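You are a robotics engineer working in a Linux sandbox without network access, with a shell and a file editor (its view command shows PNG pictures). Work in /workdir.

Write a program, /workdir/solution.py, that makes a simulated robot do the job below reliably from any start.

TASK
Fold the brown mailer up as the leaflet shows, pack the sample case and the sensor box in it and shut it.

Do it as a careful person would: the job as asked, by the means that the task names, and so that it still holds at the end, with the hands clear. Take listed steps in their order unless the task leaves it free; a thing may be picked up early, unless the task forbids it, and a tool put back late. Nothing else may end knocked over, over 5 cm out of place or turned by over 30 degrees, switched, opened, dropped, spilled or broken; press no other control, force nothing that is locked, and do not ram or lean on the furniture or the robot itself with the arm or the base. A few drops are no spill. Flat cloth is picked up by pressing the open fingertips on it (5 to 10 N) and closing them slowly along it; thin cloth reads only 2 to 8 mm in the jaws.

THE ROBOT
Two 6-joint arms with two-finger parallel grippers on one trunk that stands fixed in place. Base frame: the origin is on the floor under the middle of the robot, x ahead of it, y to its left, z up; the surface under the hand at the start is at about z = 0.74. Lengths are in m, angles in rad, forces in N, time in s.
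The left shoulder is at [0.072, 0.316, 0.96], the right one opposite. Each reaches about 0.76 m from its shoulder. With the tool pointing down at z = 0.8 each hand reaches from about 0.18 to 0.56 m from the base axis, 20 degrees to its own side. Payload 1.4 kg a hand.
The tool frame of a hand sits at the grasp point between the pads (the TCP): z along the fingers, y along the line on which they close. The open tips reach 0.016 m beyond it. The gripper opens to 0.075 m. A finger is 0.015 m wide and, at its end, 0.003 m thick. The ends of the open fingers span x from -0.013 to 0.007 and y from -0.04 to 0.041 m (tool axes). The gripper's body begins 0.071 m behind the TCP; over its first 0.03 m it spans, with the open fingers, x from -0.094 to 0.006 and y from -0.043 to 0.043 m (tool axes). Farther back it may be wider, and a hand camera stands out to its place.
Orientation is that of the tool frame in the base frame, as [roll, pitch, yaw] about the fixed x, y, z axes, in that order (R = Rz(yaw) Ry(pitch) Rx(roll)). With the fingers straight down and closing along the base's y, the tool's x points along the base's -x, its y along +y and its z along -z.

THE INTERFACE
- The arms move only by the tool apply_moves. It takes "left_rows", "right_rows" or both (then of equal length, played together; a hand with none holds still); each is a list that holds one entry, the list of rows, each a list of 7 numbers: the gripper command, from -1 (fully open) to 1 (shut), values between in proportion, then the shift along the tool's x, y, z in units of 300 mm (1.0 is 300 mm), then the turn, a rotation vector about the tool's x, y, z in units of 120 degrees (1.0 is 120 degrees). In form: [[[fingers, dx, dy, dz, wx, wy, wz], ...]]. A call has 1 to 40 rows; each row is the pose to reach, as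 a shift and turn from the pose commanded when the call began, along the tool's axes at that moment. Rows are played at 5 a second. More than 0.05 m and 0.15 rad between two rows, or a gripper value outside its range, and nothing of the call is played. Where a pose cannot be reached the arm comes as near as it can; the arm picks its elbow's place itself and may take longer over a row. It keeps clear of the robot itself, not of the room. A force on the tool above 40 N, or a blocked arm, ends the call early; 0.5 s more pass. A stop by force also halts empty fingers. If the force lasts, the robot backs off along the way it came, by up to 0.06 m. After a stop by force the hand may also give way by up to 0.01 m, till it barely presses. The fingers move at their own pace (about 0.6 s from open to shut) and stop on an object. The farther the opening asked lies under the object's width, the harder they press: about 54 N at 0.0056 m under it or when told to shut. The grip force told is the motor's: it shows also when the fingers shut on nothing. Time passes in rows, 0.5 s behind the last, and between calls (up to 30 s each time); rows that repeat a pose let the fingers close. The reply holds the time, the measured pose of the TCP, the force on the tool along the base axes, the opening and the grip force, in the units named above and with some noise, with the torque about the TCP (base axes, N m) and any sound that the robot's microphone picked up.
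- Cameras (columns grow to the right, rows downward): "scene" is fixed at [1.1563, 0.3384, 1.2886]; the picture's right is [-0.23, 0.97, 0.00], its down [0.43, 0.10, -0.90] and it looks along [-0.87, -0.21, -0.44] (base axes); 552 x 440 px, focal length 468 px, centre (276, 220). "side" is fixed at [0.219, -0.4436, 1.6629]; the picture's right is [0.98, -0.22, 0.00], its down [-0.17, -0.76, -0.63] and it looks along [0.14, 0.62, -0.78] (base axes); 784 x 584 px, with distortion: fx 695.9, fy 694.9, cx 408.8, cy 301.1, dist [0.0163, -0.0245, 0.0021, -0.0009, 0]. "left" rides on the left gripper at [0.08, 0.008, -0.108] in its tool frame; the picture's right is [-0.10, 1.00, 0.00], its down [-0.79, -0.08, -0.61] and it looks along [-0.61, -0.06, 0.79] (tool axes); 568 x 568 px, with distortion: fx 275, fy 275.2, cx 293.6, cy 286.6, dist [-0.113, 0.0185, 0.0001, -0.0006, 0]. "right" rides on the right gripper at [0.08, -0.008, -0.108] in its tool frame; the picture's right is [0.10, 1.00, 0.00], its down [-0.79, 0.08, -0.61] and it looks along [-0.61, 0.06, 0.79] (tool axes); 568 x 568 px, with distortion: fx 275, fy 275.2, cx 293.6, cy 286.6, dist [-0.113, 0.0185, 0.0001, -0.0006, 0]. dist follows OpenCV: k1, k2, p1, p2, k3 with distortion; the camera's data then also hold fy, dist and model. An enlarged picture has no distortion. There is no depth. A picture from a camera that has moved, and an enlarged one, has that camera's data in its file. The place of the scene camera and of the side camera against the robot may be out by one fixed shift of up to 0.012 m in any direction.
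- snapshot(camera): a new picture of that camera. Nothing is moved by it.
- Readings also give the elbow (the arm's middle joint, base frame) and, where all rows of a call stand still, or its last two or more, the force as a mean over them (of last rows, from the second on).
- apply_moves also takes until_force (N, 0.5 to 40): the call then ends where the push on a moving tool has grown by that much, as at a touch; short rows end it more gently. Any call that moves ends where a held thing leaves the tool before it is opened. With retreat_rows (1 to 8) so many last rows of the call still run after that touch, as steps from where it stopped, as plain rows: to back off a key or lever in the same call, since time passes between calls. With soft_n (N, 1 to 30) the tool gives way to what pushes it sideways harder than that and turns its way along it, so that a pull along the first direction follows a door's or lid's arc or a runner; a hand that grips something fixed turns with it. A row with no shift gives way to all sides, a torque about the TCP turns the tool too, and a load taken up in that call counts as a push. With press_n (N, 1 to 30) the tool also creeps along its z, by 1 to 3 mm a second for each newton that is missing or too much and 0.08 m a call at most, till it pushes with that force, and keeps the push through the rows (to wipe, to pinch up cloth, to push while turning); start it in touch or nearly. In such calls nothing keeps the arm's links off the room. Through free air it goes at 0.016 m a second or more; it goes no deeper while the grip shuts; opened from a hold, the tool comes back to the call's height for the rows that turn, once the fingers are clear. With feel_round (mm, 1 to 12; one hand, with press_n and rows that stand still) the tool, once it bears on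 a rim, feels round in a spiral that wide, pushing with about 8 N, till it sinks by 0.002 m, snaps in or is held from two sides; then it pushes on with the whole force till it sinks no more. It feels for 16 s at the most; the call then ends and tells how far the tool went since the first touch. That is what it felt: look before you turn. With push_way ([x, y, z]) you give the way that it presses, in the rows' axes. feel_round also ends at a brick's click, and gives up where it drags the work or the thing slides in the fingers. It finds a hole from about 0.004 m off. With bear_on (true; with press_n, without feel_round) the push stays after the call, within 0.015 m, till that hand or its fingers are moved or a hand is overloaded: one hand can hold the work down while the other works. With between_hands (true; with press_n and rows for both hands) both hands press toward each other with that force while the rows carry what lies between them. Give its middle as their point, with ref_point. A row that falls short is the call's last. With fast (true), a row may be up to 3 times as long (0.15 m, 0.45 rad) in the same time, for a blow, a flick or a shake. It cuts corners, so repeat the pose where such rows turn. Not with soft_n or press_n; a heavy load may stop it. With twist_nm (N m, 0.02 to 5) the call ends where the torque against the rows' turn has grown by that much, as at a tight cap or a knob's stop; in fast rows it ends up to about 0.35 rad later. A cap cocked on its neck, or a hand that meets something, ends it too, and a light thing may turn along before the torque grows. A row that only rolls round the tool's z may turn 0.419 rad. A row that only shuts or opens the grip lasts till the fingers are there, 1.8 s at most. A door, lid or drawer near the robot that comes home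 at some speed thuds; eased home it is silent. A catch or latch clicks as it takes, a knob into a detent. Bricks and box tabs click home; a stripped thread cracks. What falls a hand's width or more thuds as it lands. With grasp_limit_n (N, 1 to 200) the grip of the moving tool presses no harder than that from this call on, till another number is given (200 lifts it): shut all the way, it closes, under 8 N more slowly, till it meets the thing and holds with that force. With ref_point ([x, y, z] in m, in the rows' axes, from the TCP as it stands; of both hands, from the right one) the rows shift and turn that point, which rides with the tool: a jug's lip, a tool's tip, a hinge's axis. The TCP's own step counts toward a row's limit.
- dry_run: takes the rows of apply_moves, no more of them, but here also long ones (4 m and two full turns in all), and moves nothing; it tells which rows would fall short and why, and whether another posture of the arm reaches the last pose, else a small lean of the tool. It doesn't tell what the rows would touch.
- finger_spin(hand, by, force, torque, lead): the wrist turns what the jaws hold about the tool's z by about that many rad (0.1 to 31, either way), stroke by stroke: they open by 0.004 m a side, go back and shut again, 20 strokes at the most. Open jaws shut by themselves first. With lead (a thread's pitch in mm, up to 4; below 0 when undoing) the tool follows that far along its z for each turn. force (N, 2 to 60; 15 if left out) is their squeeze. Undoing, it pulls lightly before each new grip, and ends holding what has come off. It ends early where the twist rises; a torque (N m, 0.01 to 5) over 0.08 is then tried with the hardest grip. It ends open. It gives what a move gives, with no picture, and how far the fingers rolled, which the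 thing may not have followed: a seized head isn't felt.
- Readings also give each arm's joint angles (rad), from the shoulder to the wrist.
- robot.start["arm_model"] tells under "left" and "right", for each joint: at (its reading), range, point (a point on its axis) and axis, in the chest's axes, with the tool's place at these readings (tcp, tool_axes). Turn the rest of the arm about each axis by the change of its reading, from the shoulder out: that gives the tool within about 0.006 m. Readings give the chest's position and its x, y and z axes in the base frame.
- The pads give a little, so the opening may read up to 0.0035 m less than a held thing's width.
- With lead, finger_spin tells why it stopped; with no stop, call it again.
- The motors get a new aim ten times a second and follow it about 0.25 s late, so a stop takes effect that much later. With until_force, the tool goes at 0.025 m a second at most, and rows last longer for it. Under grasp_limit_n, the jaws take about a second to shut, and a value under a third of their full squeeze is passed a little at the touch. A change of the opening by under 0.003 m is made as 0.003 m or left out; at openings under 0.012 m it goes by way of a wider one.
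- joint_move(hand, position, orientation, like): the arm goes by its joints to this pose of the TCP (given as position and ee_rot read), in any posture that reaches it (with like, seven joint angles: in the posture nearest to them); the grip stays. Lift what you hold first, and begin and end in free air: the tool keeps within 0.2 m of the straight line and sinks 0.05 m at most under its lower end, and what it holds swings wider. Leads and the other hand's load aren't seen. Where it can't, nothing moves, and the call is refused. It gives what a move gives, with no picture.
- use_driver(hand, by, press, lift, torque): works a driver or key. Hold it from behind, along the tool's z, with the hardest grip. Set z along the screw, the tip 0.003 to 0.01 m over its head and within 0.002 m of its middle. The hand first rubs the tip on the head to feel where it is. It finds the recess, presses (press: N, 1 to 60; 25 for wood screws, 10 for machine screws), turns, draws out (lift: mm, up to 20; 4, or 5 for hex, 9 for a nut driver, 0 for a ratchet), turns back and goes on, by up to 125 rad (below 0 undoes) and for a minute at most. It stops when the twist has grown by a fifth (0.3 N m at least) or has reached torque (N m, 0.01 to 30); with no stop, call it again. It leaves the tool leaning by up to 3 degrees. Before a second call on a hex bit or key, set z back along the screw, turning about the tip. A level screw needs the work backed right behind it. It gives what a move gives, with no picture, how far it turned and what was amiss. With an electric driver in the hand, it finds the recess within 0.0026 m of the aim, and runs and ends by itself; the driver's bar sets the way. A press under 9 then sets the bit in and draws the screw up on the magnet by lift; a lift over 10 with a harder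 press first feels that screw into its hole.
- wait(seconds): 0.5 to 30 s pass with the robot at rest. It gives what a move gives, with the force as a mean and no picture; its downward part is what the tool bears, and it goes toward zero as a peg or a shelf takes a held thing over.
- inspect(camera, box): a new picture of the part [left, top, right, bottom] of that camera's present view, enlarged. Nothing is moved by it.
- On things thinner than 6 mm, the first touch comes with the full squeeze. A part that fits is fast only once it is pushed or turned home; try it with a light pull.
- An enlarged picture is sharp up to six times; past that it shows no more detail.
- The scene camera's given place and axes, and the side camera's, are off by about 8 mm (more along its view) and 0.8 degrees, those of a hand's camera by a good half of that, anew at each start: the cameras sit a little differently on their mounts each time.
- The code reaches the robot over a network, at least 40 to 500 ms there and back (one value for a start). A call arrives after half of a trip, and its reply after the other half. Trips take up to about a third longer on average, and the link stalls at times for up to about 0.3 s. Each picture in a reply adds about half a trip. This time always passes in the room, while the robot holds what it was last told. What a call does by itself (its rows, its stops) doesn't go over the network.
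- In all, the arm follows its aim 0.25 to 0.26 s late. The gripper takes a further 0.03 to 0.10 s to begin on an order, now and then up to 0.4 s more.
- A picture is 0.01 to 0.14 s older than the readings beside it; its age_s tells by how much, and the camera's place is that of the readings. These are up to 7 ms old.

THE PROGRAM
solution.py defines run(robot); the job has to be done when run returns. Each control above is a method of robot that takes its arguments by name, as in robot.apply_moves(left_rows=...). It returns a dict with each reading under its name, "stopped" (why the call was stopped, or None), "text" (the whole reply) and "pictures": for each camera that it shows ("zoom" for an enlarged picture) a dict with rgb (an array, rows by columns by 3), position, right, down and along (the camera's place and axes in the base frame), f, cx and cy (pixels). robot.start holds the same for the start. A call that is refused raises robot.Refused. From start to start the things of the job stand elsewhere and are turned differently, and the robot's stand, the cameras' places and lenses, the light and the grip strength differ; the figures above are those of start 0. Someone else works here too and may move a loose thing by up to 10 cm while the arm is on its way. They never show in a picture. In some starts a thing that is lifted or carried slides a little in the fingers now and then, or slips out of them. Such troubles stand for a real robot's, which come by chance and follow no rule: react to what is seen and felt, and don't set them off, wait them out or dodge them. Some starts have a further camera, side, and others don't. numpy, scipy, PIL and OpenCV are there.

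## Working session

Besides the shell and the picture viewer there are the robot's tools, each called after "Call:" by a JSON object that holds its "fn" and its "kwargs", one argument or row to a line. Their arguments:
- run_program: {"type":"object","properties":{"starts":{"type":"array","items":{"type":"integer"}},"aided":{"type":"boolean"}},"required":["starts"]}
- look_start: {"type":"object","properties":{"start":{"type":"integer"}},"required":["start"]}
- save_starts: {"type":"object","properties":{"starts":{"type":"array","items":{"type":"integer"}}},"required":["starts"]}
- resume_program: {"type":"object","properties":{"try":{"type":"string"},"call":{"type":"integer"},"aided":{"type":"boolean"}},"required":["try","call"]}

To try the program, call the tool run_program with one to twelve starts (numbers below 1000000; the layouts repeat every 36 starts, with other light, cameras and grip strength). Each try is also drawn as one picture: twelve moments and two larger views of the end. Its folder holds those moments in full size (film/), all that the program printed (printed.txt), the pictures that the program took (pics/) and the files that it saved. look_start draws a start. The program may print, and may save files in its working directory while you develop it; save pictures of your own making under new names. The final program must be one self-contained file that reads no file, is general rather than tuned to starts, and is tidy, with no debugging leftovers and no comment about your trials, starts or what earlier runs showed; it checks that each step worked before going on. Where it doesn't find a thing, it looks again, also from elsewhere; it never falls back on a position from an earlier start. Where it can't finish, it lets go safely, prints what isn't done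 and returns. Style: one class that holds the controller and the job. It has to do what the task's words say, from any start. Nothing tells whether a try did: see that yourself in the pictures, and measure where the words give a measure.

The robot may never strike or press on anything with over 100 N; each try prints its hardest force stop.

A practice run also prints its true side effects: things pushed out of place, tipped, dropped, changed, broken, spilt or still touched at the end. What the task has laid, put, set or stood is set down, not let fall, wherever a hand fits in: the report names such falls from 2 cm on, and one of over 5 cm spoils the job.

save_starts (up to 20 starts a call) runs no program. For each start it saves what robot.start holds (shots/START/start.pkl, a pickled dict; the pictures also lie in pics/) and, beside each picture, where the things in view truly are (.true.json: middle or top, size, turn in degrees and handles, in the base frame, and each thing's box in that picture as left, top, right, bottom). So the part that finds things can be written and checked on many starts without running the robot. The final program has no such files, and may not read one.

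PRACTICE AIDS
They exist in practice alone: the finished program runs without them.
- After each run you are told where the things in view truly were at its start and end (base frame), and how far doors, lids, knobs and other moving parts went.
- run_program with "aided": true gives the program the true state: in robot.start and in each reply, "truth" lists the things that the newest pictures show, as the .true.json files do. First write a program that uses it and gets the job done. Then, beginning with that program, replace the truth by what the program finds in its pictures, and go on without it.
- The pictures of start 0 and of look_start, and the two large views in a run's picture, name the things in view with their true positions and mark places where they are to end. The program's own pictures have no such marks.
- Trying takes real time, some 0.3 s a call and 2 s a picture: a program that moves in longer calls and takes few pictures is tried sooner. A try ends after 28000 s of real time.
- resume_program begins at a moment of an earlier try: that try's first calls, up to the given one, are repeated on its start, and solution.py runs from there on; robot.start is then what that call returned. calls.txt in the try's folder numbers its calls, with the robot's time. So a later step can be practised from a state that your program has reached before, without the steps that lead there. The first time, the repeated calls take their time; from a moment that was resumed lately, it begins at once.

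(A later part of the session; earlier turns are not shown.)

```bash
cd /workdir && wc -l src/*.py && cat dev/final.sh dev/mk.sh && cat src/a_base.py
```

```text
   344 src/a_base.py
   265 src/b_see.py
   463 src/c_ctl.py
   320 src/d_job.py
   281 src/e_fold.py
   252 src/e_walls.py
   138 src/f_pack.py
   174 src/g_shut.py
     3 src/z_end.py
  2240 total
cat src/[a-z]_*.py | grep -Ev '^\s*self\.(note|rep|peek|tell|mishap)\b' > solution.py; python3 -m py_compile solution.py && wc -l solution.py
# usage: sh dev/mk.sh "run/checkpoint" "stage()" ...
F=$1; shift
(echo "import os; os.environ['OMP_NUM_THREADS']=os.environ['OPENBLAS_NUM_THREADS']='1'"; cat src/[a-y]_*.py src/z_end.py dev/harness.py dev/exp.py) > solution.py
python3 - "$F" "$@" >> solution.py <<'Q'
import sys; print('FROM=%r; STAGES=%r'%(sys.argv[1],sys.argv[2:]))
Q
python3 -m py_compile solution.py
[ -n "$F" ] && python3 -c "import pickle;print('resume at call',pickle.load(open('/workdir/runs/$F.pkl','rb'))['n'])"
true
"""Fold the brown mailer, pack the sample case and the sensor box in it, and shut it.

Lengths are in mm and z counts from the table top. Hinge angles, yaws and leans are in degrees.
The mailer's frame lies in the middle of its floor, x to the right and y toward the lid.
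A side s is +1 for the right hand or the mailer's right half, and -1 for the left.
"""
import contextlib
import itertools
import operator
import re

import cv2
import numpy as np

RIGHT, LEFT = 1, -1
SIDES = (RIGHT, LEFT)
NAME = {RIGHT: 'right', LEFT: 'left'}
TABLE = 740.0
X, Y, Z = np.eye(3)
by_score = operator.itemgetter(0)


# ---------------------------------------------------------------- poses

def unit(v):
    v = np.asarray(v, float)
    return v / np.linalg.norm(v, axis=-1, keepdims=True)


def spin(vector):
    """Rotation matrix of a rotation vector (rad)."""
    return cv2.Rodrigues(np.asarray(vector, float))[0]


def about(axis, degrees):
    return spin(np.radians(degrees) * np.asarray(axis, float))


def spin_of(R):
    """Rotation vector (rad) of a rotation matrix."""
    v = np.array([R[2, 1] - R[1, 2], R[0, 2] - R[2, 0], R[1, 0] - R[0, 1]]) / 2
    return v if np.trace(R) > 2.999999 else cv2.Rodrigues(np.ascontiguousarray(R))[0].ravel()


def pose(R=np.eye(3), p=(0, 0, 0)):
    T = np.eye(4)
    T[:3, :3], T[:3, 3] = R, p
    return T


def planar(x, y, yaw, z=0):
    return pose(about(Z, yaw), (x, y, z))


def flat(T):
    """The x, y and yaw of a pose."""
    return np.r_[T[:2, 3], np.degrees(np.arctan2(T[1, 0], T[0, 0]))]


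def carried(T, points):
    return np.asarray(points, float) @ T[:3, :3].T + T[:3, 3]


def between(A, B):
    """Shift and rotation vector from pose A to pose B, in A's axes."""
    return np.r_[A[:3, :3].T @ (B[:3, 3] - A[:3, 3]), spin_of(A[:3, :3].T @ B[:3, :3])]


def stepped(T, step):
    return T @ pose(spin(step[3:]), step[:3])


def frame(z, x):
    """Tool axes with the fingers along z and the camera's side as near to x as can be."""
    z = unit(z)
    x = unit(np.asarray(x, float) - z * (z @ np.asarray(x)))
    return np.column_stack([x, np.cross(z, x), z])


def lean(camera, to_x=0, to_y=0):
    """Tool axes for fingers that point down, with the wrist leaning toward +x and +y."""
    return frame(-np.r_[np.tan(np.radians([to_x, to_y])), 1], camera)


def polar(degrees):
    return np.array([np.cos(np.radians(degrees)), np.sin(np.radians(degrees))])


def grid(*ranges):
    return np.array(list(itertools.product(*ranges)), float)


def wrapped(degrees, period=360):
    return (degrees + period / 2) % period - period / 2


# ---------------------------------------------------------------- the arms

JOINT_LOW = np.array([-2.583, -1.536, 0.035, -1.536, 0.035, -2.059])
JOINT_HIGH = np.array([3.019, 2.059, 3.054, 1.536, 3.107, 2.059])
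JOINT_ZERO = np.array([0, 0, np.pi / 2, 0, np.pi / 2, 0])
JOINT_POINTS = np.array([[0, 0, 0], [20, 0, 0], [20, 0, 264], [265, 0, 324], [339, 0, 324], [339, 0, 324]])
SHOULDER = {s: np.array([60, -300 * s, 960 - TABLE]) for s in SIDES}
STIFFNESS = np.array([80, 80, 80, 10, 10, 10.0])
FRICTION = np.radians([0.28, 1.25, 0.85, 0.7, 0.75, 0.68])
OPEN = 75.0
TIP = np.array([0, 0, 16.0])

# What the motors do not read, as mean and spread: joint offsets, sag per N m, backlash, shift and
# turn of the shoulder, link lengths, shift and turn of the camera on its mount.
FLAW_MEAN = np.r_[0, 0.015, 0, 0.02, 0, 0, 0, 0.0003, 0.0002, 0.01, 0.006, 0,
                  np.radians([0.19, 0.08, 0.05, 0.08, 0.15, 0.12]), 5, 0, -4, 0, -0.016, 0, -2, -1, -3, 0, np.zeros(6)]
FLAW_SPREAD = np.r_[0.012, 0.015, 0.015, 0.045, 0.04, 0.05, 1e-5, 6e-4, 6e-4, 0.002, 0.002, 1e-5,
                    [7e-4] * 6, 20, 15, 10, [0.005] * 3, [2.5] * 4, 3.2, 3.2, 6, [0.006] * 3]


def forward(s, q):
    """Tool pose, and the point and axis of each joint, at joint angles q."""
    T, points, axes = pose(p=SHOULDER[s]), [], []
    for point, axis, angle in zip(JOINT_POINTS, (s * Z, Y, Y, Y, -s * Z, s * X), q - JOINT_ZERO):
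        points.append(carried(T, point))
        axes.append(T[:3, :3] @ axis)
        R = spin(axis * angle)
        T = T @ pose(R, point - R @ point)
    return T @ pose(np.column_stack([-Z, Y, X]), [505.3, 0, 280]), np.array(points), np.array(axes)


def inverse(s, T):
    """Joint angles for a tool pose, limits unheeded; beyond its reach the arm comes out nearly straight."""
    wrist = carried(T, [-44, 0, -166.3]) - SHOULDER[s]
    azimuth = np.arctan2(wrist[1], wrist[0])
    R = spin(-azimuth * Z) @ T[:3, :3]
    swing, pitch = np.arcsin(np.clip(R[1, 2], -1, 1)), np.arctan2(-R[2, 2], R[0, 2])
    out, up = np.hypot(*wrist[:2]) - 20 - 74 * np.cos(pitch), wrist[2] + 74 * np.sin(pitch)
    span = min(np.hypot(out, up), 512)
    out, up = span * unit([out, up])
    upper = np.arctan2(out, up) - np.arccos(np.clip((264 ** 2 + span ** 2 - 245 ** 2 - 60 ** 2) / (528 * span), -1, 1))
    fore = np.arctan2(264 * np.cos(upper) - up, out - 264 * np.sin(upper)) + np.arctan2(60, 245)
    x = (spin(pitch * Y) @ spin(swing * Z)).T @ R[:, 0]
    return np.array([s * azimuth, upper, fore - upper + np.pi / 2, pitch - fore, np.pi / 2 - s * swing,
                     s * np.arctan2(x[1], -x[2])])


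def leeway(q):
    """Distance (rad) of the joint angles from their limits, and of the elbow from straight."""
    return min((q - JOINT_LOW).min(), (JOINT_HIGH - q).min(), (q[2] - 0.5) / 2)


def limited(q, margin=0.01):
    return np.clip(q, JOINT_LOW + margin, JOINT_HIGH - margin)


def torques(points, axes, at, force):
    return np.cross(axes, at - points) @ force / 1000


def actual(s, flaws, q, heading, push):
    """Where the tool truly is when the motors read q, last went along `heading` and push with a force."""
    T, points, axes = forward(s, q)
    masses = np.array([1.47, 0.98, 0.46, 0.35, 0.6])
    centres = np.array([points[1:3].mean(0), points[2:4].mean(0), points[4], points[4], carried(T, [-44, 0, -100])])
    levers = np.cross(axes[:, None], centres - points[:, None])[..., 2] * np.triu(np.ones((6, 6)))[:, 1:]
    load = -9.81e-3 * levers @ masses - torques(points, axes, T[:3, 3], push)
    T, points, axes = forward(s, q + flaws[:6] + flaws[6:12] * load - flaws[12:18] * heading)
    T[:3, 3] += flaws[24:28] @ np.vstack([unit(np.diff(points[1:5], axis=0)), axes[1]]) - SHOULDER[s]
    return pose(spin(flaws[21:24]), SHOULDER[s] + flaws[18:21]) @ T


HAND_BALLS = np.array([*np.linspace([-44, 0, -100, 29], [-44, 0, -180, 30], 5), [-86, 0, -98, 16],
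                       *[[x, y, -76, 15] for x in (-84, -58, -32, -7) for y in (-30, -10, 10, 30)],
                       *np.linspace([0, 0, -124, 6], [64, 0, -124, 6], 5), [84, 0, -122, 18]])
FINGER_BALLS = np.array([[0, 1.5, 13, 3.5], [-4, 2, 4, 5], [-1, 4, -10, 7], [-18, 4, -10, 7], [-3, 7, -28, 9],
                         [-20, 7, -28, 9], [-37, 7, -28, 9], [-6, 12, -53, 13], [-30, 12, -53, 13],
                         [-55, 12, -53, 13], [-84, 12, -60, 13]])
BEAM_BALLS = grid((50, 115), range(-360, 361, 40), [835 - TABLE], [50])
LINK_BALLS, WRIST_BALLS = 15, 20


def balls(s, q, gap):
    """The arm as balls (x, y, z, radius), from the shoulder to the fingers."""
    T, (_, shoulder, elbow, wrist, swivel, _), (_, pin, *_) = forward(s, q)
    ahead, neck = spin(pin * np.arctan2(60, 245)) @ unit(wrist - elbow), unit(swivel - wrist)
    over, out = np.cross(ahead, pin), np.cross(neck, pin)
    arm = [*np.linspace(np.r_[shoulder, 40], np.r_[elbow, 35], 7), np.r_[elbow + 18 * pin, 40],
           np.r_[elbow - 18 * pin, 40], np.r_[elbow + 55 * over + 40 * ahead, 42],
           *np.linspace(np.r_[elbow + 60 * over + 80 * ahead, 30], np.r_[wrist - 40 * ahead, 30], 5),
           np.r_[wrist + 8 * pin, 37], np.r_[wrist - 8 * pin, 37], np.r_[wrist + 20 * neck + 50 * out, 30],
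           np.r_[swivel + 55 * out, 34], np.r_[swivel + 80 * out, 34]]
    finger = FINGER_BALLS + [0, gap / 2, 0, 0]
    hand = np.vstack([HAND_BALLS, finger, finger * [1, -1, 1, 1]])
    return np.vstack([arm, np.c_[carried(T, hand[:, :3]), hand[:, 3]]])


def apart(A, B):
    return np.linalg.norm(A[:, None, :3] - B[:, :3], axis=2) - A[:, 3:] - B[:, 3]


def from_body(s, arm):
    """Room between an arm's wrist and hand and the robot's beam and its own upper arm."""
    outer = arm[LINK_BALLS:]
    d = np.c_[outer[:, 0] - 160, abs(outer[:, 1]) - 450, abs(outer[:, 2] + TABLE - 835) - 42]
    beam = np.linalg.norm(np.maximum(d, 0), axis=1) + np.minimum(d.max(1), 0) - outer[:, 3]
    own = np.vstack([arm[:5], np.r_[SHOULDER[s] - 70 * Z, 50], np.r_[SHOULDER[s] - 30 * Z, 50]])
    return min(beam.min(), apart(own, arm[WRIST_BALLS:]).min())


def from_arm(A, B):
    """Room between two arms; the links must keep farther off than the hands."""
    room = apart(A, B)
    room[:LINK_BALLS] -= 30
    room[LINK_BALLS:, :LINK_BALLS] -= 30
    return room.min()


# ---------------------------------------------------------------- the mailer and its contents

def blank():
    """The panels as (parent, point on the hinge, direction away from it, outline), lying flat."""
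    def whole(half):
        return half + [(-x, y) for x, y in half[::-1] if x]

    panels = {
        'floor': (None, (0, 0), (0, 1), whole([(108.3, -66.5), (108.3, 66.5)])),
        'front': ('floor', (0, -66.5), (0, -1), whole([(105, -66.5), (105, -130), (10, -130), (7.2, -122.5),
                                                       (0, -119.5)])),
        'back': ('floor', (0, 66.5), (0, 1), whole([(105, 66.5), (105, 131.4)])),
        'lid': ('back', (0, 131.4), (0, 1), whole([(97, 131.4), (97, 261.3)])),
        'flap': ('lid', (0, 261.3), (0, 1), whole([(92.3, 261.3), (92.3, 299), (90.5, 308), (84, 316), (72, 319.5)]))}
    ear = [(105, 69), (163, 69.5), (167, 73.5), (167, 112), (141.5, 126), (105, 127.5)]
    inner = [(180, 63.3), (242, 60.3), (242, 47), (245, 46), (245, 24), (242, 23)]
    for s in SIDES:
        for name, parent, hinge, outline in (
                ('front ear', 'front', 105, [(x, -y) for x, y in ear]), ('back ear', 'back', 105, ear),
                ('outer', 'floor', 108.3, [(108.3, 67.3), (173.2, 67.3), (173.2, -67.3), (108.3, -67.3)]),
                ('ridge', ('outer', s), 173.2, [(173.2, 63.3), (180, 63.3), (180, -63.3), (173.2, -63.3)]),
                ('inner', ('ridge', s), 180, inner + [(x, -y) for x, y in inner[::-1]]),
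                ('wing', 'lid', 97, [(97, 133), (117, 139.5), (135, 160), (152.5, 188), (152.5, 234.5), (97, 253.5)])):
            panels[name, s] = (parent, (s * hinge, 0), (s, 0), [(s * x, y) for x, y in outline])
    return panels


CARD = 3.0
PANELS = blank()
HINGES = list(PANELS)[1:]
ITEMS = {'sample case': (120, 56, 15.0), 'sensor box': (100, 45, 20.0)}
BODIES = [*PANELS, *ITEMS]
# The scene is one vector: the mailer's x, y and yaw, its hinge angles, each item's x, y, yaw and z,
# and how far the mailer has tipped onto its lid.
SLOT = {'mailer': slice(0, 3), **{h: 3 + i for i, h in enumerate(HINGES)},
        **{item: slice(3 + len(HINGES) + 4 * i, 7 + len(HINGES) + 4 * i) for i, item in enumerate(ITEMS)},
        'tilt': -1}
SCENE_SIZE = 4 + len(HINGES) + 4 * len(ITEMS)


def folded(name, angles):
    """Pose of a panel in the mailer's frame at the given hinge angles (flat where none is given)."""
    parent = PANELS[name][0]
    return np.eye(4) if parent is None else folded(parent, angles) @ hinged(name, angles.get(name, 0))


def lineage(body):
    """A body and the panels that it hangs on."""
    return [body, *lineage(PANELS[body][0])] if body in HINGES else [body]


def side_wall(s, outer, fold):
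    """Hinge angles of a side wall whose ridge and inner half are folded alike."""
    return {('outer', s): outer, ('ridge', s): fold, ('inner', s): fold}


def hinged(name, angle):
    _, (x, y), (u, v), _ = PANELS[name]
    R, pivot = about((v, -u, 0), angle), np.array([x, y, CARD / 2])
    return pose(R, pivot - R @ pivot)


def placed(scene):
    """Poses of all bodies in the base frame."""
    poses = {'floor': planar(*scene[:3]) @ hinged('back', -scene[SLOT['tilt']])}
    for name in HINGES:
        poses[name] = poses[PANELS[name][0]] @ hinged(name, scene[SLOT[name]])
    return np.array([*poses.values(), *[planar(*scene[SLOT[item]]) for item in ITEMS]])


def solids():
    """Each body as a convex set of planes, and points along its edges (body, point, way, shift to the other face)."""
    planes, edges = np.tile([0, 0, 1, -1e3], (len(BODIES), 14, 1)), []

    def trace(body, corners, z, across):
        for a, b in zip(corners[:-1], corners[1:]):
            n = int(round(np.linalg.norm(b - a) / 5))
            edges.extend([body, *(a + (b - a) * (k + 0.5) / n), z, *unit(b - a), 0, across] for k in range(n))

    for body, name in enumerate(BODIES):
        if name in ITEMS:
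            outline, height = np.array([[1, 1], [-1, 1], [-1, -1], [1, -1]]) * ITEMS[name][:2] / 2, ITEMS[name][2]
        else:
            outline, height = np.array(PANELS[name][3], float), CARD
        hull = cv2.convexHull(outline.astype('f4'))[:, 0].astype(float)
        normals = unit((np.roll(hull, -1, 0) - hull) @ [[0, -1], [1, 0]])
        planes[body, :len(hull) + 2] = [[0, 0, -1, 0], [0, 0, 1, -height],
                                        *np.c_[normals, 0 * hull[:, 0], -(normals * hull).sum(1)]]
        for z in (0, height):
            trace(body, np.vstack([outline, outline[:1]]), z, height - 2 * z)
        if name in HINGES:
            _, point, away, _ = PANELS[name]
            trace(body, outline[abs((outline - point) @ away) < 0.1] + np.multiply(away, CARD / 2), CARD, -CARD)
    return planes, np.array(edges)


PLANES, EDGES = solids()
OUTLINE = EDGES[(EDGES[:, 0] < len(PANELS)) & (EDGES[:, 3] == 0), 1:4][::4]
PIVOT = np.array([0, 60, 0])
RIM = np.array([(s * x, y, s * u, v) for s in SIDES for x, y, u, v in (
    (40, -130, 0, -1), (85, -130, 0, -1), (220, -61, 0, -1), (245, -35, 1, 0), (245, 35, 1, 0), (220, 61, 0, 1),
    (152.5, 210, 1, 0), (92.3, 285, 1, 0), (55, 319.5, 0, 1))])
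WINGS = [('wing', s) for s in SIDES]
TOP = ['lid', 'flap', *WINGS]
EARS = [(name, s) for s in SIDES for name in ('back ear', 'front ear')]
TRAY = {'front': 89.3, 'back': 89.3, **dict.fromkeys(EARS, 89.6),
        **{(name, s): angle for s in SIDES for name, angle in (('outer', 89.6), ('ridge', 94), ('inner', 86))}}
FOLDS = [*[[{name: angle} for angle in range(0, 91, 18)] for name in ('front', 'back')],
         *[[side_wall(s, *angles) for angles in ((0, 0), (23, 0), (48, 9), (48, 27), (48, 54), (90, 90))] for s in SIDES],
         *[[{name: angle} for angle in range(0, 91, 18)] for name in TOP + EARS]]
# Panels that are creased while the blank lies flat: a point on the hinge, how far out the edge is,
# the radius, tilt and end of the finger's sweep, the push on the edge, and the angle that the panel springs back to.
CREASES = {(name, s): (np.array([s * x, y, 0]), *stroke) for s in SIDES for name, x, y, stroke in (
    ('back ear', 105, 92, (62, 48, 25, 135, 6.5, 66)), ('front ear', 105, -92, (62, 48, 25, 135, 6.5, 66)),
    ('outer', 108, 0, (134, 108, 40, 115, 8, 48)))}


def footprint(item, T):
    """The x and y of the corners of an item at a pose, and of the middles of its long sides."""
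    return carried(T, grid((-1, 0, 1), (-1, 1), [0]) * ITEMS[item] / 2)[:, :2]


def from_things(arm, poses):
    """Room between the balls of an arm and each body."""
    local = np.einsum('bij,bni->bnj', poses[:, :3, :3], arm[:, :3] - poses[:, None, :3, 3])
    d = local @ PLANES[..., :3].transpose(0, 2, 1) + PLANES[:, None, :, 3]
    faces, rim = d[..., :2].max(2), d[..., 2:].max(2)
    return (np.hypot(np.maximum(faces, 0), np.maximum(rim, 0)) - arm[:, 3]).min(1)
```

```bash
cd /workdir && cat src/c_ctl.py
```

```text
# ---------------------------------------------------------------- the robot at work

FLAWS = {RIGHT: slice(0, 34), LEFT: slice(34, 68)}
SCENE = slice(68, 68 + SCENE_SIZE)
TOWARD_ROBOT = -Y
NO_PUSH = np.zeros(3)
MOST_TORQUE, MOST_GIVE = 11.0, 150.0
NUDGED, SHOVED = np.array([4, 4, 1.5]), np.array([20, 20, 5])


class Packer:
    """Drives the two arms, tracks the mailer through the hand cameras and does the job."""

    def __init__(self, robot):
        self.robot, self.reply = robot, robot.start
        self.state = np.r_[FLAW_MEAN, FLAW_MEAN, np.zeros(SCENE_SIZE)]
        self.cov = np.diag(np.r_[FLAW_SPREAD, FLAW_SPREAD, np.full(SCENE_SIZE, 0.01)] ** 2)
        self.sent = {s: self.read_pose(s) for s in SIDES}
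        self.mount = {s: np.linalg.inv(self.sent[s]) @ mounted(self.reply['pictures'][NAME[s]]) for s in SIDES}
        self.motors = {s: self.read_joints(s) for s in SIDES}
        self.gap = {s: self.read_gap(s) for s in SIDES}
        self.heading = {s: np.zeros(6) for s in SIDES}
        self.push = {s: NO_PUSH for s in SIDES}
        self.trim = {s: np.zeros(3) for s in SIDES}
        self.adrift, self.locked, self.grey, self.heard, self.lid_down = set(), set(), {}, '', False
        self.load, self.caution = None, 4
        for item in ITEMS:
            self.forget(item)
        for s in SIDES:
            # Whatever its flaws, an arm reads true to a few mm in the middle of its range.
            q = inverse(s, pose(lean(-X), (420, -275 * s, 150)))
            self.learn(s, lambda flaws: actual(s, flaws, q, np.zeros(6), NO_PUSH)[:3, 3], (419, -274 * s, 150), (2, 2, 1.5))

    # ------------------------------------------------------------ readings and what is believed

    def read_pose(self, s):
        roll, pitch, yaw = self.reply[NAME[s] + '_ee_rot']
        return pose(spin(yaw * Z) @ spin(pitch * Y) @ spin(roll * X),
                    1000 * np.array(self.reply[NAME[s] + '_position']) - TABLE * Z)

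    def read_joints(self, s):
        return np.delete(self.reply[NAME[s] + '_joint angles'], 2)

    def read_gap(self, s):
        return np.clip(1000 * self.reply[NAME[s] + '_finger_gap'], 0, OPEN)

    def stance(self, s):
        """An arm's joint readings, the way that they last went, and the hand's push."""
        q = self.read_joints(s)
        return q, np.tanh((inverse(s, self.sent[s]) - q) / 0.004), self.push[s]

    def tool(self, s):
        """Where the tool is."""
        return actual(s, self.state[FLAWS[s]], *self.stance(s))

    def aim(self, s):
        """Where the tool is meant to be."""
        return pose(p=-self.trim[s]) @ actual(s, self.state[FLAWS[s]], self.motors[s], self.heading[s], self.push[s])

    def joints(self, s):
        """The joint angles that the arm is truly meant to have."""
        return inverse(s, self.aim(s))

    def fingertip(self, s):
        """Where the point between the fingertips is, in the mailer's frame."""
        return carried(np.linalg.inv(self.box) @ self.tool(s), TIP)

    def lag(self, s):
        """How far the fingertips are from where they are meant to be, in the mailer's axes."""
        return self.fingertip(s) - carried(np.linalg.inv(self.box) @ self.aim(s), TIP)

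    def camera(self, picture, flaws=None):
        """Where the camera was when it took a picture."""
        s = picture['hand']
        flaws = self.state[FLAWS[s]] if flaws is None else flaws
        return actual(s, flaws, *picture['stance']) @ stepped(self.mount[s], flaws[28:])

    @property
    def scene(self):
        return self.state[SCENE]

    @property
    def box(self):
        return planar(*self.scene[:3])

    def value(self, name):
        return self.scene[SLOT[name]].copy()

    def believe(self, name, value, spread):
        """Start afresh on a hinge angle or a thing's place."""
        index = np.atleast_1d(np.arange(len(self.state))[SCENE][SLOT[name]])
        self.cov[index] = self.cov[:, index] = 0
        self.state[index], self.cov[index, index] = value, np.square(spread)

    def doubt(self, name, spread):
        index = np.arange(len(self.state))[SCENE][SLOT[name]]
        self.cov[index, index] += np.square(spread)

    def expect(self, angles, spread=7):
        for name, angle in angles.items():
            self.believe(name, angle, spread)

    def forget(self, item):
        self.believe(item, (-2000, 0, 0, -2000), 0.01)

    # ------------------------------------------------------------ moving

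    def readings(self, s, T, heading=np.zeros(6), push=NO_PUSH):
        """The joint readings at which the tool truly has pose T."""
        asked = T
        for _ in range(2):
            q = inverse(s, asked)
            asked = forward(s, q)[0] @ np.linalg.inv(actual(s, self.state[FLAWS[s]], q, heading, push)) @ T
        return inverse(s, asked)

    def bearable(self, s, T, push):
        """As much of a push as the motors may give at a tool pose, and the pose that they must aim at for it."""
        q = inverse(s, T)
        _, points, axes = forward(s, q)
        torque = torques(points, axes, T[:3, 3], push)
        give = np.linalg.norm(np.cross(axes, T[:3, 3] - points).T @ (torque / STIFFNESS))
        share = 1 / max(1, abs(torque).max() / MOST_TORQUE, give / MOST_GIVE)
        return share * push, forward(s, q + share * torque / STIFFNESS)[0]

    def spare(self, ways):
        """Least room that the hands have at their waypoints: to the joints' limits, the robot and each other.

        It is reckoned both for the arms as they truly stand and as the robot, which guards itself, reads them.
        """
        least = np.inf
        for posture, caution in ((inverse, 0), (self.readings, self.caution)):
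            arms = {s: [] for s in SIDES}
            for s, way in ways.items():
                for T, gap in way:
                    q = posture(s, T)
                    arms[s].append(balls(s, q, gap))
                    least = min(least, 300 * leeway(q), from_body(s, arms[s][-1]) - caution)
                    if least < 0:
                        return least
            least = min([least, *itertools.starmap(from_arm, itertools.product(*arms.values()))])
        return least

    def room(self, s, T, gap):
        """Least room between an arm at a tool pose and the rest of the robot, in truth and as read."""
        rooms = []
        for q, other in ((inverse(s, T), self.joints(-s)), (self.readings(s, T), self.motors[-s])):
            arm = balls(s, q, gap)
            rooms += from_body(s, arm), from_arm(arm, balls(-s, other, self.gap[-s]))
        return min(rooms)

    def reachable(self, s, T, gap, slack=12):
        return self.spare({s: [(T, gap)]}) > slack and self.room(s, T, gap) > 14

    def choose(self, variants, ways, enough=24):
        """The first variant whose waypoints have room enough, else the roomiest, else None."""
        best, most = None, 6
        for variant in variants:
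            spare = self.spare(ways(variant))
            if spare > most:
                best, most = variant, spare
            if most > enough:
                break
        self.note('choose',most) if most<15 and best is not None and self.tell else 0
        return best

    def headroom(self, s, T, gap):
        """Least room between an arm at a tool pose and anything known."""
        arm = balls(s, inverse(s, T), gap)
        return min(self.room(s, T, gap), (arm[:, 2] - arm[:, 3]).min(), from_things(arm, placed(self.scene)).min())

    def move(self, ways, push=None, step=20, turn=5, hold=1, late=False, **options):
        """Lead the hands through their waypoints (tool pose, gap), `step` mm and `turn` degrees a row at most.

        The joints are soft, so each row is sent ahead of its pose by the joints' friction and by
        what makes the hand push with the force (N, in the mailer's axes) given for it. The push builds
        up at once, or else late on the way.
        """
        count, here = max(map(len, ways.values())), {s: self.aim(s) for s in ways}
        paths = {s: [] for s in ways}
        for k in range(count):
            goals = {s: way[min(k, len(way) - 1)] for s, way in ways.items()}
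            legs = {s: between(here[s], goals[s][0]) for s in ways}
            n = int(max(max(np.linalg.norm(d[:3]) / step, np.degrees(np.linalg.norm(d[3:])) / turn)
                        for d in legs.values())) + 1
            for s, (T, gap) in goals.items():
                paths[s] += [(stepped(here[s], legs[s] * j / n), gap) for j in range(1, n + 1)]
                here[s] = T
        rows = {s: [] for s in ways}
        for s, path in paths.items():
            before = self.push[s]
            after = self.box[:3, :3] @ push[s] if push and push.get(s) is not None else before
            after, _ = self.bearable(s, path[-1][0], after)
            for k, (T, gap) in enumerate(path + path[-1:] * hold):
                share = ((k + 1) / len(path)) ** 3 if late else (k + 1) / min(3, len(path) + hold)
                self.push[s] = before + (after - before) * min(1, share)
                T = forward(s, limited(inverse(s, pose(p=self.trim[s]) @ T)))[0]
                q = limited(self.readings(s, T, self.heading[s], self.push[s]))
                self.heading[s] = np.clip(self.heading[s] + (q - self.motors[s]) / 0.004, -1, 1)
                self.motors[s] = q
                nominal, points, axes = forward(s, q)
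                q = q + self.heading[s] * FRICTION + torques(points, axes, nominal[:3, 3], self.push[s]) / STIFFNESS
                rows[s].append((forward(s, limited(q, 0.008))[0], gap))
        self.play(rows, options)

    def slack(self, s):
        """Whether a hand that was sent far beyond what it presses on has stopped pressing."""
        return (np.linalg.norm(self.push[s]) > 17 and np.linalg.norm(self.reply[NAME[s] + '_force']) < 10
                and np.linalg.norm(between(self.sent[s], self.read_pose(s))[:3]) > 60)

    def play(self, rows, options):
        """Send poses as rows, split as the robot asks.

        A call ends where the fingers come off something, which makes both hands go slack; they then go on.
        """
        rows = {s: list(way) for s, way in rows.items()}
        while rows[min(rows)]:
            here, batch, done = dict(self.sent), {s: [] for s in rows}, []
            for k in range(len(rows[min(rows)])):
                legs = {s: between(here[s], way[k][0]) for s, way in rows.items()}
                n = int(max(max(np.linalg.norm(d[:3]) / 48, np.linalg.norm(d[3:]) / 0.145) for d in legs.values())) + 1
                if len(done) + n > 40:
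                    break
                done += [k] * (n - 1) + [k + 1]
                for s, way in rows.items():
                    for j in range(1, n + 1):
                        d = between(self.sent[s], stepped(here[s], legs[s] * j / n))
                        batch[s].append(np.r_[1 - 2 * way[k][1] / OPEN, d[:3] / 300, d[3:] / np.radians(120)].tolist())
                    here[s] = way[k][0]
            self.reply = self.robot.apply_moves(**{NAME[s] + '_rows': [batch[s]] for s in rows}, **options)
            text, stopped = self.reply['text'], self.reply['stopped']
            self.heard += ''.join(re.findall('heard:.*', text))
            self.caution = min(self.caution + 4 * ('would meet the robot' in text), 16)
            row = re.search(r'stopped in row (\d+)', text)
            played = max(1, done[min(int(row[1]), len(done)) - 1]) if stopped and row else done[-1]
            for s, way in rows.items():
                self.sent[s], self.gap[s] = here[s], way[played - 1][1]
                del way[:min(played, len(way) - 1) if stopped else played]
                if f'{NAME[s]} hand out of reach' in text:
                    self.adrift.add(s)
            options = {}
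            if not stopped and any(map(self.slack, SIDES)):
                stopped, self.adrift = 'it gave way', set(SIDES)
            if stopped:
                wanted, self.sent = self.sent, {s: self.read_pose(s) for s in SIDES}
                if 'left the tool' not in text:
                    self.motors, self.push = {s: self.read_joints(s) for s in SIDES}, dict.fromkeys(SIDES, NO_PUSH)
                    raise RuntimeError('a hand met something: ' + str(stopped))
                rows = {s: rows.get(s) or [(wanted[s], self.gap[s])] * len(rows[-s]) for s in SIDES}

    def go(self, s, *way, push=None, **options):
        self.move({s: way}, {s: push}, **options)

    def at(self, point, R, gap, tip=TIP):
        """The waypoint that has the tool's point `tip` at a point of the mailer's frame, with the tool's axes R."""
        return self.box @ pose(R, np.asarray(point, float) - R @ tip), gap

    def pinching(self, panel, angles, point, way, camera, gap=0, back=0):
        """The waypoint with the fingertips either side of a point of a panel, the fingers along `way` in its plane."""
        T = folded(panel, angles)
        R = T[:3, :3] @ frame((*way, 0), (*camera, 0))
        return self.at(carried(T, (*point, CARD / 2)) - back * R[:, 2], R, gap)

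    def shifted(self, waypoint, shift, back=0):
        """A waypoint shifted in the mailer's axes, and drawn back along the fingers."""
        return pose(p=self.box[:3, :3] @ shift) @ waypoint[0] @ pose(p=-back * Z), waypoint[1]

    def by(self, s, shift=(0, 0, 0), gap=None, back=0):
        return self.shifted((self.aim(s), self.gap[s] if gap is None else gap), shift, back)

    def settle(self, s, axes=(1, 1, 1)):
        """Make up for what friction has left of the way to the present waypoint."""
        for _ in range(3):
            lag, waypoint = self.lag(s) * axes, self.by(s)
            if np.linalg.norm(lag) > 1.3:
                self.trim[s] = np.clip(self.trim[s] - self.box[:3, :3] @ lag, -8, 8)
                self.go(s, waypoint, hold=2)

    def press(self, s, push, hold=3):
        self.go(s, self.by(s), push=push, hold=hold)

    def grip(self, s, gap, hold=3, push=None, **options):
        self.go(s, self.by(s, gap=gap), push=push, hold=hold, **options)

    def route(self, s, goal, gap):
        """Waypoints along the roomiest short way to a pose, and the room that it lacks."""
        start, rest, wide = self.aim(s), self.rest(s)[0], max(gap, self.gap[s])
        wanted = min(18, self.headroom(s, start, wide) - 2, self.headroom(s, goal, wide) - 2)

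        def raised(T, height):
            T = pose(p=height * Z) @ T
            return T if leeway(limited(inverse(s, T))) > 0 else rest

        tried = []
        for vias in ([], [raised(start, 50)], [raised(goal, 50)], [raised(start, 60), raised(goal, 60)],
                     [raised(start, 130), raised(goal, 130)], [rest], [raised(start, 70), rest, raised(goal, 70)]):
            stops = [limited(inverse(s, T), 0.03) for T in (start, *vias, goal)]
            path = [(forward(s, q)[0], gap) for a, b in zip(stops[:-1], stops[1:])
                    for q in np.linspace(a, b, int(abs((b - a) * [15, 15, 15, 11, 11, 9]).max()) + 2)[1:]]
            tried.append((path, max(0, wanted - min(self.headroom(s, T, wide) for T, _ in path))))
            if not tried[-1][1]:
                break
        return min(tried, key=lambda entry: entry[1])

    def travel(self, s, waypoint, *then, step=45, **options):
        """Go through free air to a waypoint, and straight on through any further ones."""
        self.trim[s] = np.zeros(3)
        self.go(s, *self.route(s, *waypoint)[0][:-1], waypoint, *then, push=NO_PUSH, step=step, turn=8, **options)
        if s in self.adrift or np.linalg.norm(self.lag(s)) > 18:
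            self.aim_anew(s)

    def aim_anew(self, s):
        """After a pose that it could not reach, tell the robot outright where the hand belongs."""
        R, p = self.sent[s][:3, :3], self.sent[s][:3, 3]
        angles = np.arctan2(R[2, 1], R[2, 2]), -np.arcsin(R[2, 0]), np.arctan2(R[1, 0], R[0, 0])
        try:
            self.reply = self.robot.joint_move(hand=NAME[s], position=((p + TABLE * Z) / 1000).tolist(),
                                               orientation=list(map(float, angles)))
            self.adrift.discard(s)
        except self.robot.Refused:
            self.sent[s] = self.read_pose(s)

    def approach(self, goals):
        """Take both hands through free air to their waypoints, one after the other."""
        def room(s):
            return self.room(s, *goals[s])

        first = max(SIDES, key=room)
        if room(first) < 20:
            self.retire(-first)
        for s in (first, -first):
            self.travel(s, goals[s])

    def viewpoint(self, s, eye, target, roll=0, gap=OPEN):
        """The waypoint at which the hand's camera is at `eye` and has `target` in the free part of its picture."""
        sight = np.subtract(target, eye)
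        R = frame(sight, about(Z, roll) @ ((SHOULDER[s] - eye) * [1, 1, 0])) @ about(Y, 12)
        return pose(R, eye - R @ self.mount[s][:3, 3]), gap

    def rest(self, s, gap=OPEN):
        return self.viewpoint(s, np.array([290, -330 * s, 330]), (390, -190 * s, 0), gap=gap)

    def retire(self, s):
        self.travel(s, self.rest(s, self.gap[s]))

    # ------------------------------------------------------------ looking

    def shoot(self, s):
        """A picture from a hand's camera, with the arms masked out."""
        picture = dict(self.robot.snapshot(camera=NAME[s])['pictures'][NAME[s]], hand=s, stance=self.stance(s))
        if s not in self.grey:
            light = picture['rgb'][::3, ::3].reshape(-1, 3) + 40.0
            self.grey[s] = np.median(np.log(light[:, :2] / light[:, 1:]), 0).astype('f4')
        arms = [balls(t, inverse(t, self.tool(t)), self.read_gap(t)) for t in SIDES]
        develop(picture, self.camera(picture), np.vstack([*arms, BEAM_BALLS]), self.grey[s])
        colours(picture, self.camera(picture))
        return picture

    def views(self, pictures):
        return [(picture, self.camera(picture)) for picture in pictures]

    def sensitivity(self, s, measure):
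        """How a measure, given as a function of one arm's flaws, changes with the whole state."""
        flaws, slope = self.state[FLAWS[s]], np.zeros((len(measure(self.state[FLAWS[s]])), len(self.state)))
        slope[:, FLAWS[s]] = np.transpose([(measure(flaws + d) - measure(flaws - d)) / (2 * d.sum())
                                           for d in np.diag(FLAW_SPREAD / 10)])
        return slope

    def learn(self, s, measure, seen, noise):
        """Take up a measure of one arm's flaws, unless it is too far from what was expected."""
        slope, surprise = self.sensitivity(s, measure), seen - measure(self.state[FLAWS[s]])
        spread = slope @ self.cov @ slope.T + np.diag(np.square(noise))
        if surprise @ np.linalg.solve(spread, surprise) > 25:
            return False
        gain = self.cov @ np.linalg.solve(spread, slope).T
        self.state += gain @ surprise
        self.cov -= gain @ spread @ gain.T
        return True

    def uncertainty(self, picture):
        """How a picture's camera and the scene depend on the state, and their covariance."""
        camera = self.camera(picture)
        slope = np.vstack([self.sensitivity(picture['hand'], lambda flaws: between(camera, self.camera(picture, flaws))),
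                           np.eye(len(self.state))[SCENE]])
        wobble = np.r_[[0.8] * 3, [0.004] * 3, np.zeros(SCENE_SIZE)] * (1 + np.linalg.norm(picture['stance'][2]) / 8)
        return slope, slope @ self.cov @ slope.T + np.diag(wobble ** 2)

    def guessed(self, angles):
        scene = self.scene.copy()
        scene[[SLOT[name] for name in angles]] = list(angles.values())
        return scene

    def refold(self, pictures, places):
        """Try the mailer at some places, then each loose fold at all its angles, and keep what fits the pictures best."""
        def fitted(guess, place=None):
            scene = self.guessed(guess)
            scene[:3] = scene[:3] if place is None else place
            scores, changes, *_ = zip(*[fit(picture, camera, scene, doubt) for picture, camera, doubt in views])
            index = [0, 1, 2, *[SLOT[name] for name in guess]]
            scene[index] += np.mean(changes, 0)[6:][index]
            return sum(scores), scene

        tilts = [{'tilt': angle, 'back': angle} for angle in (15, 25, 35) if 10 < self.value('back') < 55]
        self.expect({name: self.value(name) for name in HINGES if name not in self.locked}, 6)
        self.believe('mailer', self.value('mailer'), SHOVED / 2)
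        self.believe('tilt', 0, 2 if tilts else 0.01)
        views = [(picture, self.camera(picture), self.uncertainty(picture)[1]) for picture in pictures]
        self.state[SCENE] = max(itertools.starmap(fitted, itertools.product([{}, *tilts], places)), key=by_score)[1]
        for guesses in 2 * [guesses for guesses in FOLDS if not self.locked & set(guesses[0])]:
            kept, scene = fitted({name: self.value(name) for name in guesses[0]})
            self.state[SCENE] = max((kept + 3, scene), *map(fitted, guesses), key=by_score)[1]
        if self.value('tilt') < 8:
            self.believe('tilt', 0, 0.01)

    def look(self, s, *guesses, picture=None):
        """Fit the scene to a new picture, starting from each guess at some angles, and take up what it tells.

        Gives for each body the share of its edges found, or None where too little of it was in view.
        """
        def fitted(guess, moved):
            scene, wider = self.guessed(guess), doubt.copy()
            wider[6:9, 6:9] += moved * np.diag(np.square(SHOVED))
            score, *result = fit(picture, camera, scene, wider)
            return score - moved * (4 + 0.1 * abs(score)), guess, moved, scene, wider, *result

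        picture = picture or self.shoot(s)
        loose = [name for name in HINGES if (20 if name[0] == 'ridge' else 10) < self.value(name) < 82]
        for name in loose:
            self.doubt(name, 4)
        camera, (slope, doubt) = self.camera(picture), self.uncertainty(picture)
        best = max(itertools.starmap(fitted, itertools.product(guesses or [{}], (False, True))), key=by_score)
        for name in loose:
            part = np.array([name in lineage(body) for body in BODIES])
            if best[-2][part].sum() > 8 and best[-2][part] @ best[-1][part] < 0.45 * best[-2][part].sum():
                score, guess, moved, scene, *_ = best
                others = [fitted({**guess, name: scene[SLOT[name]] + turn}, moved) for turn in (-28, -14, 14, 28)]
                best = max([best, *[other for other in others if other[0] > score + 4
                                    and other[-2][part] @ other[-1][part] > 0.6 * max(other[-2][part].sum(), 8)]], key=by_score)
        _, _, moved, scene, doubt, change, left, shown, quality = best
        found = shown @ quality / max(shown.sum(), 1)
        if found > 0.45:
            self.doubt('mailer', moved * SHOVED)
            gain = self.cov @ np.linalg.solve(doubt, slope).T
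            self.state[SCENE] = scene
            self.state += gain @ change
            self.cov -= gain @ (doubt - left) @ gain.T
            self.cov = (self.cov + self.cov.T) / 2
        seen = {name: share if amount > 6 and found > 0.45 else None for name, amount, share in zip(BODIES, shown, quality)}
        seen['mailer'] = shown[:len(PANELS)] @ quality[:len(PANELS)] / max(shown[:len(PANELS)].sum(), 25)
        return seen

    def find_fingertips(self, s, picture):
        """Learn how the camera sits on the hand from where the open fingertips show."""
        found = 0
        for finger in SIDES:
            tip = np.array([[6, finger * (self.read_gap(s) / 2 + 1.2), 15.7]])

            def pixel(flaws):
                return pixels(picture, stepped(self.mount[s], flaws[28:]), tip)[0]

            seen = apex(picture, pixel(self.state[FLAWS[s]]))
            found += seen is not None and self.learn(s, pixel, seen, (0.7, 0.7))
        return found
```

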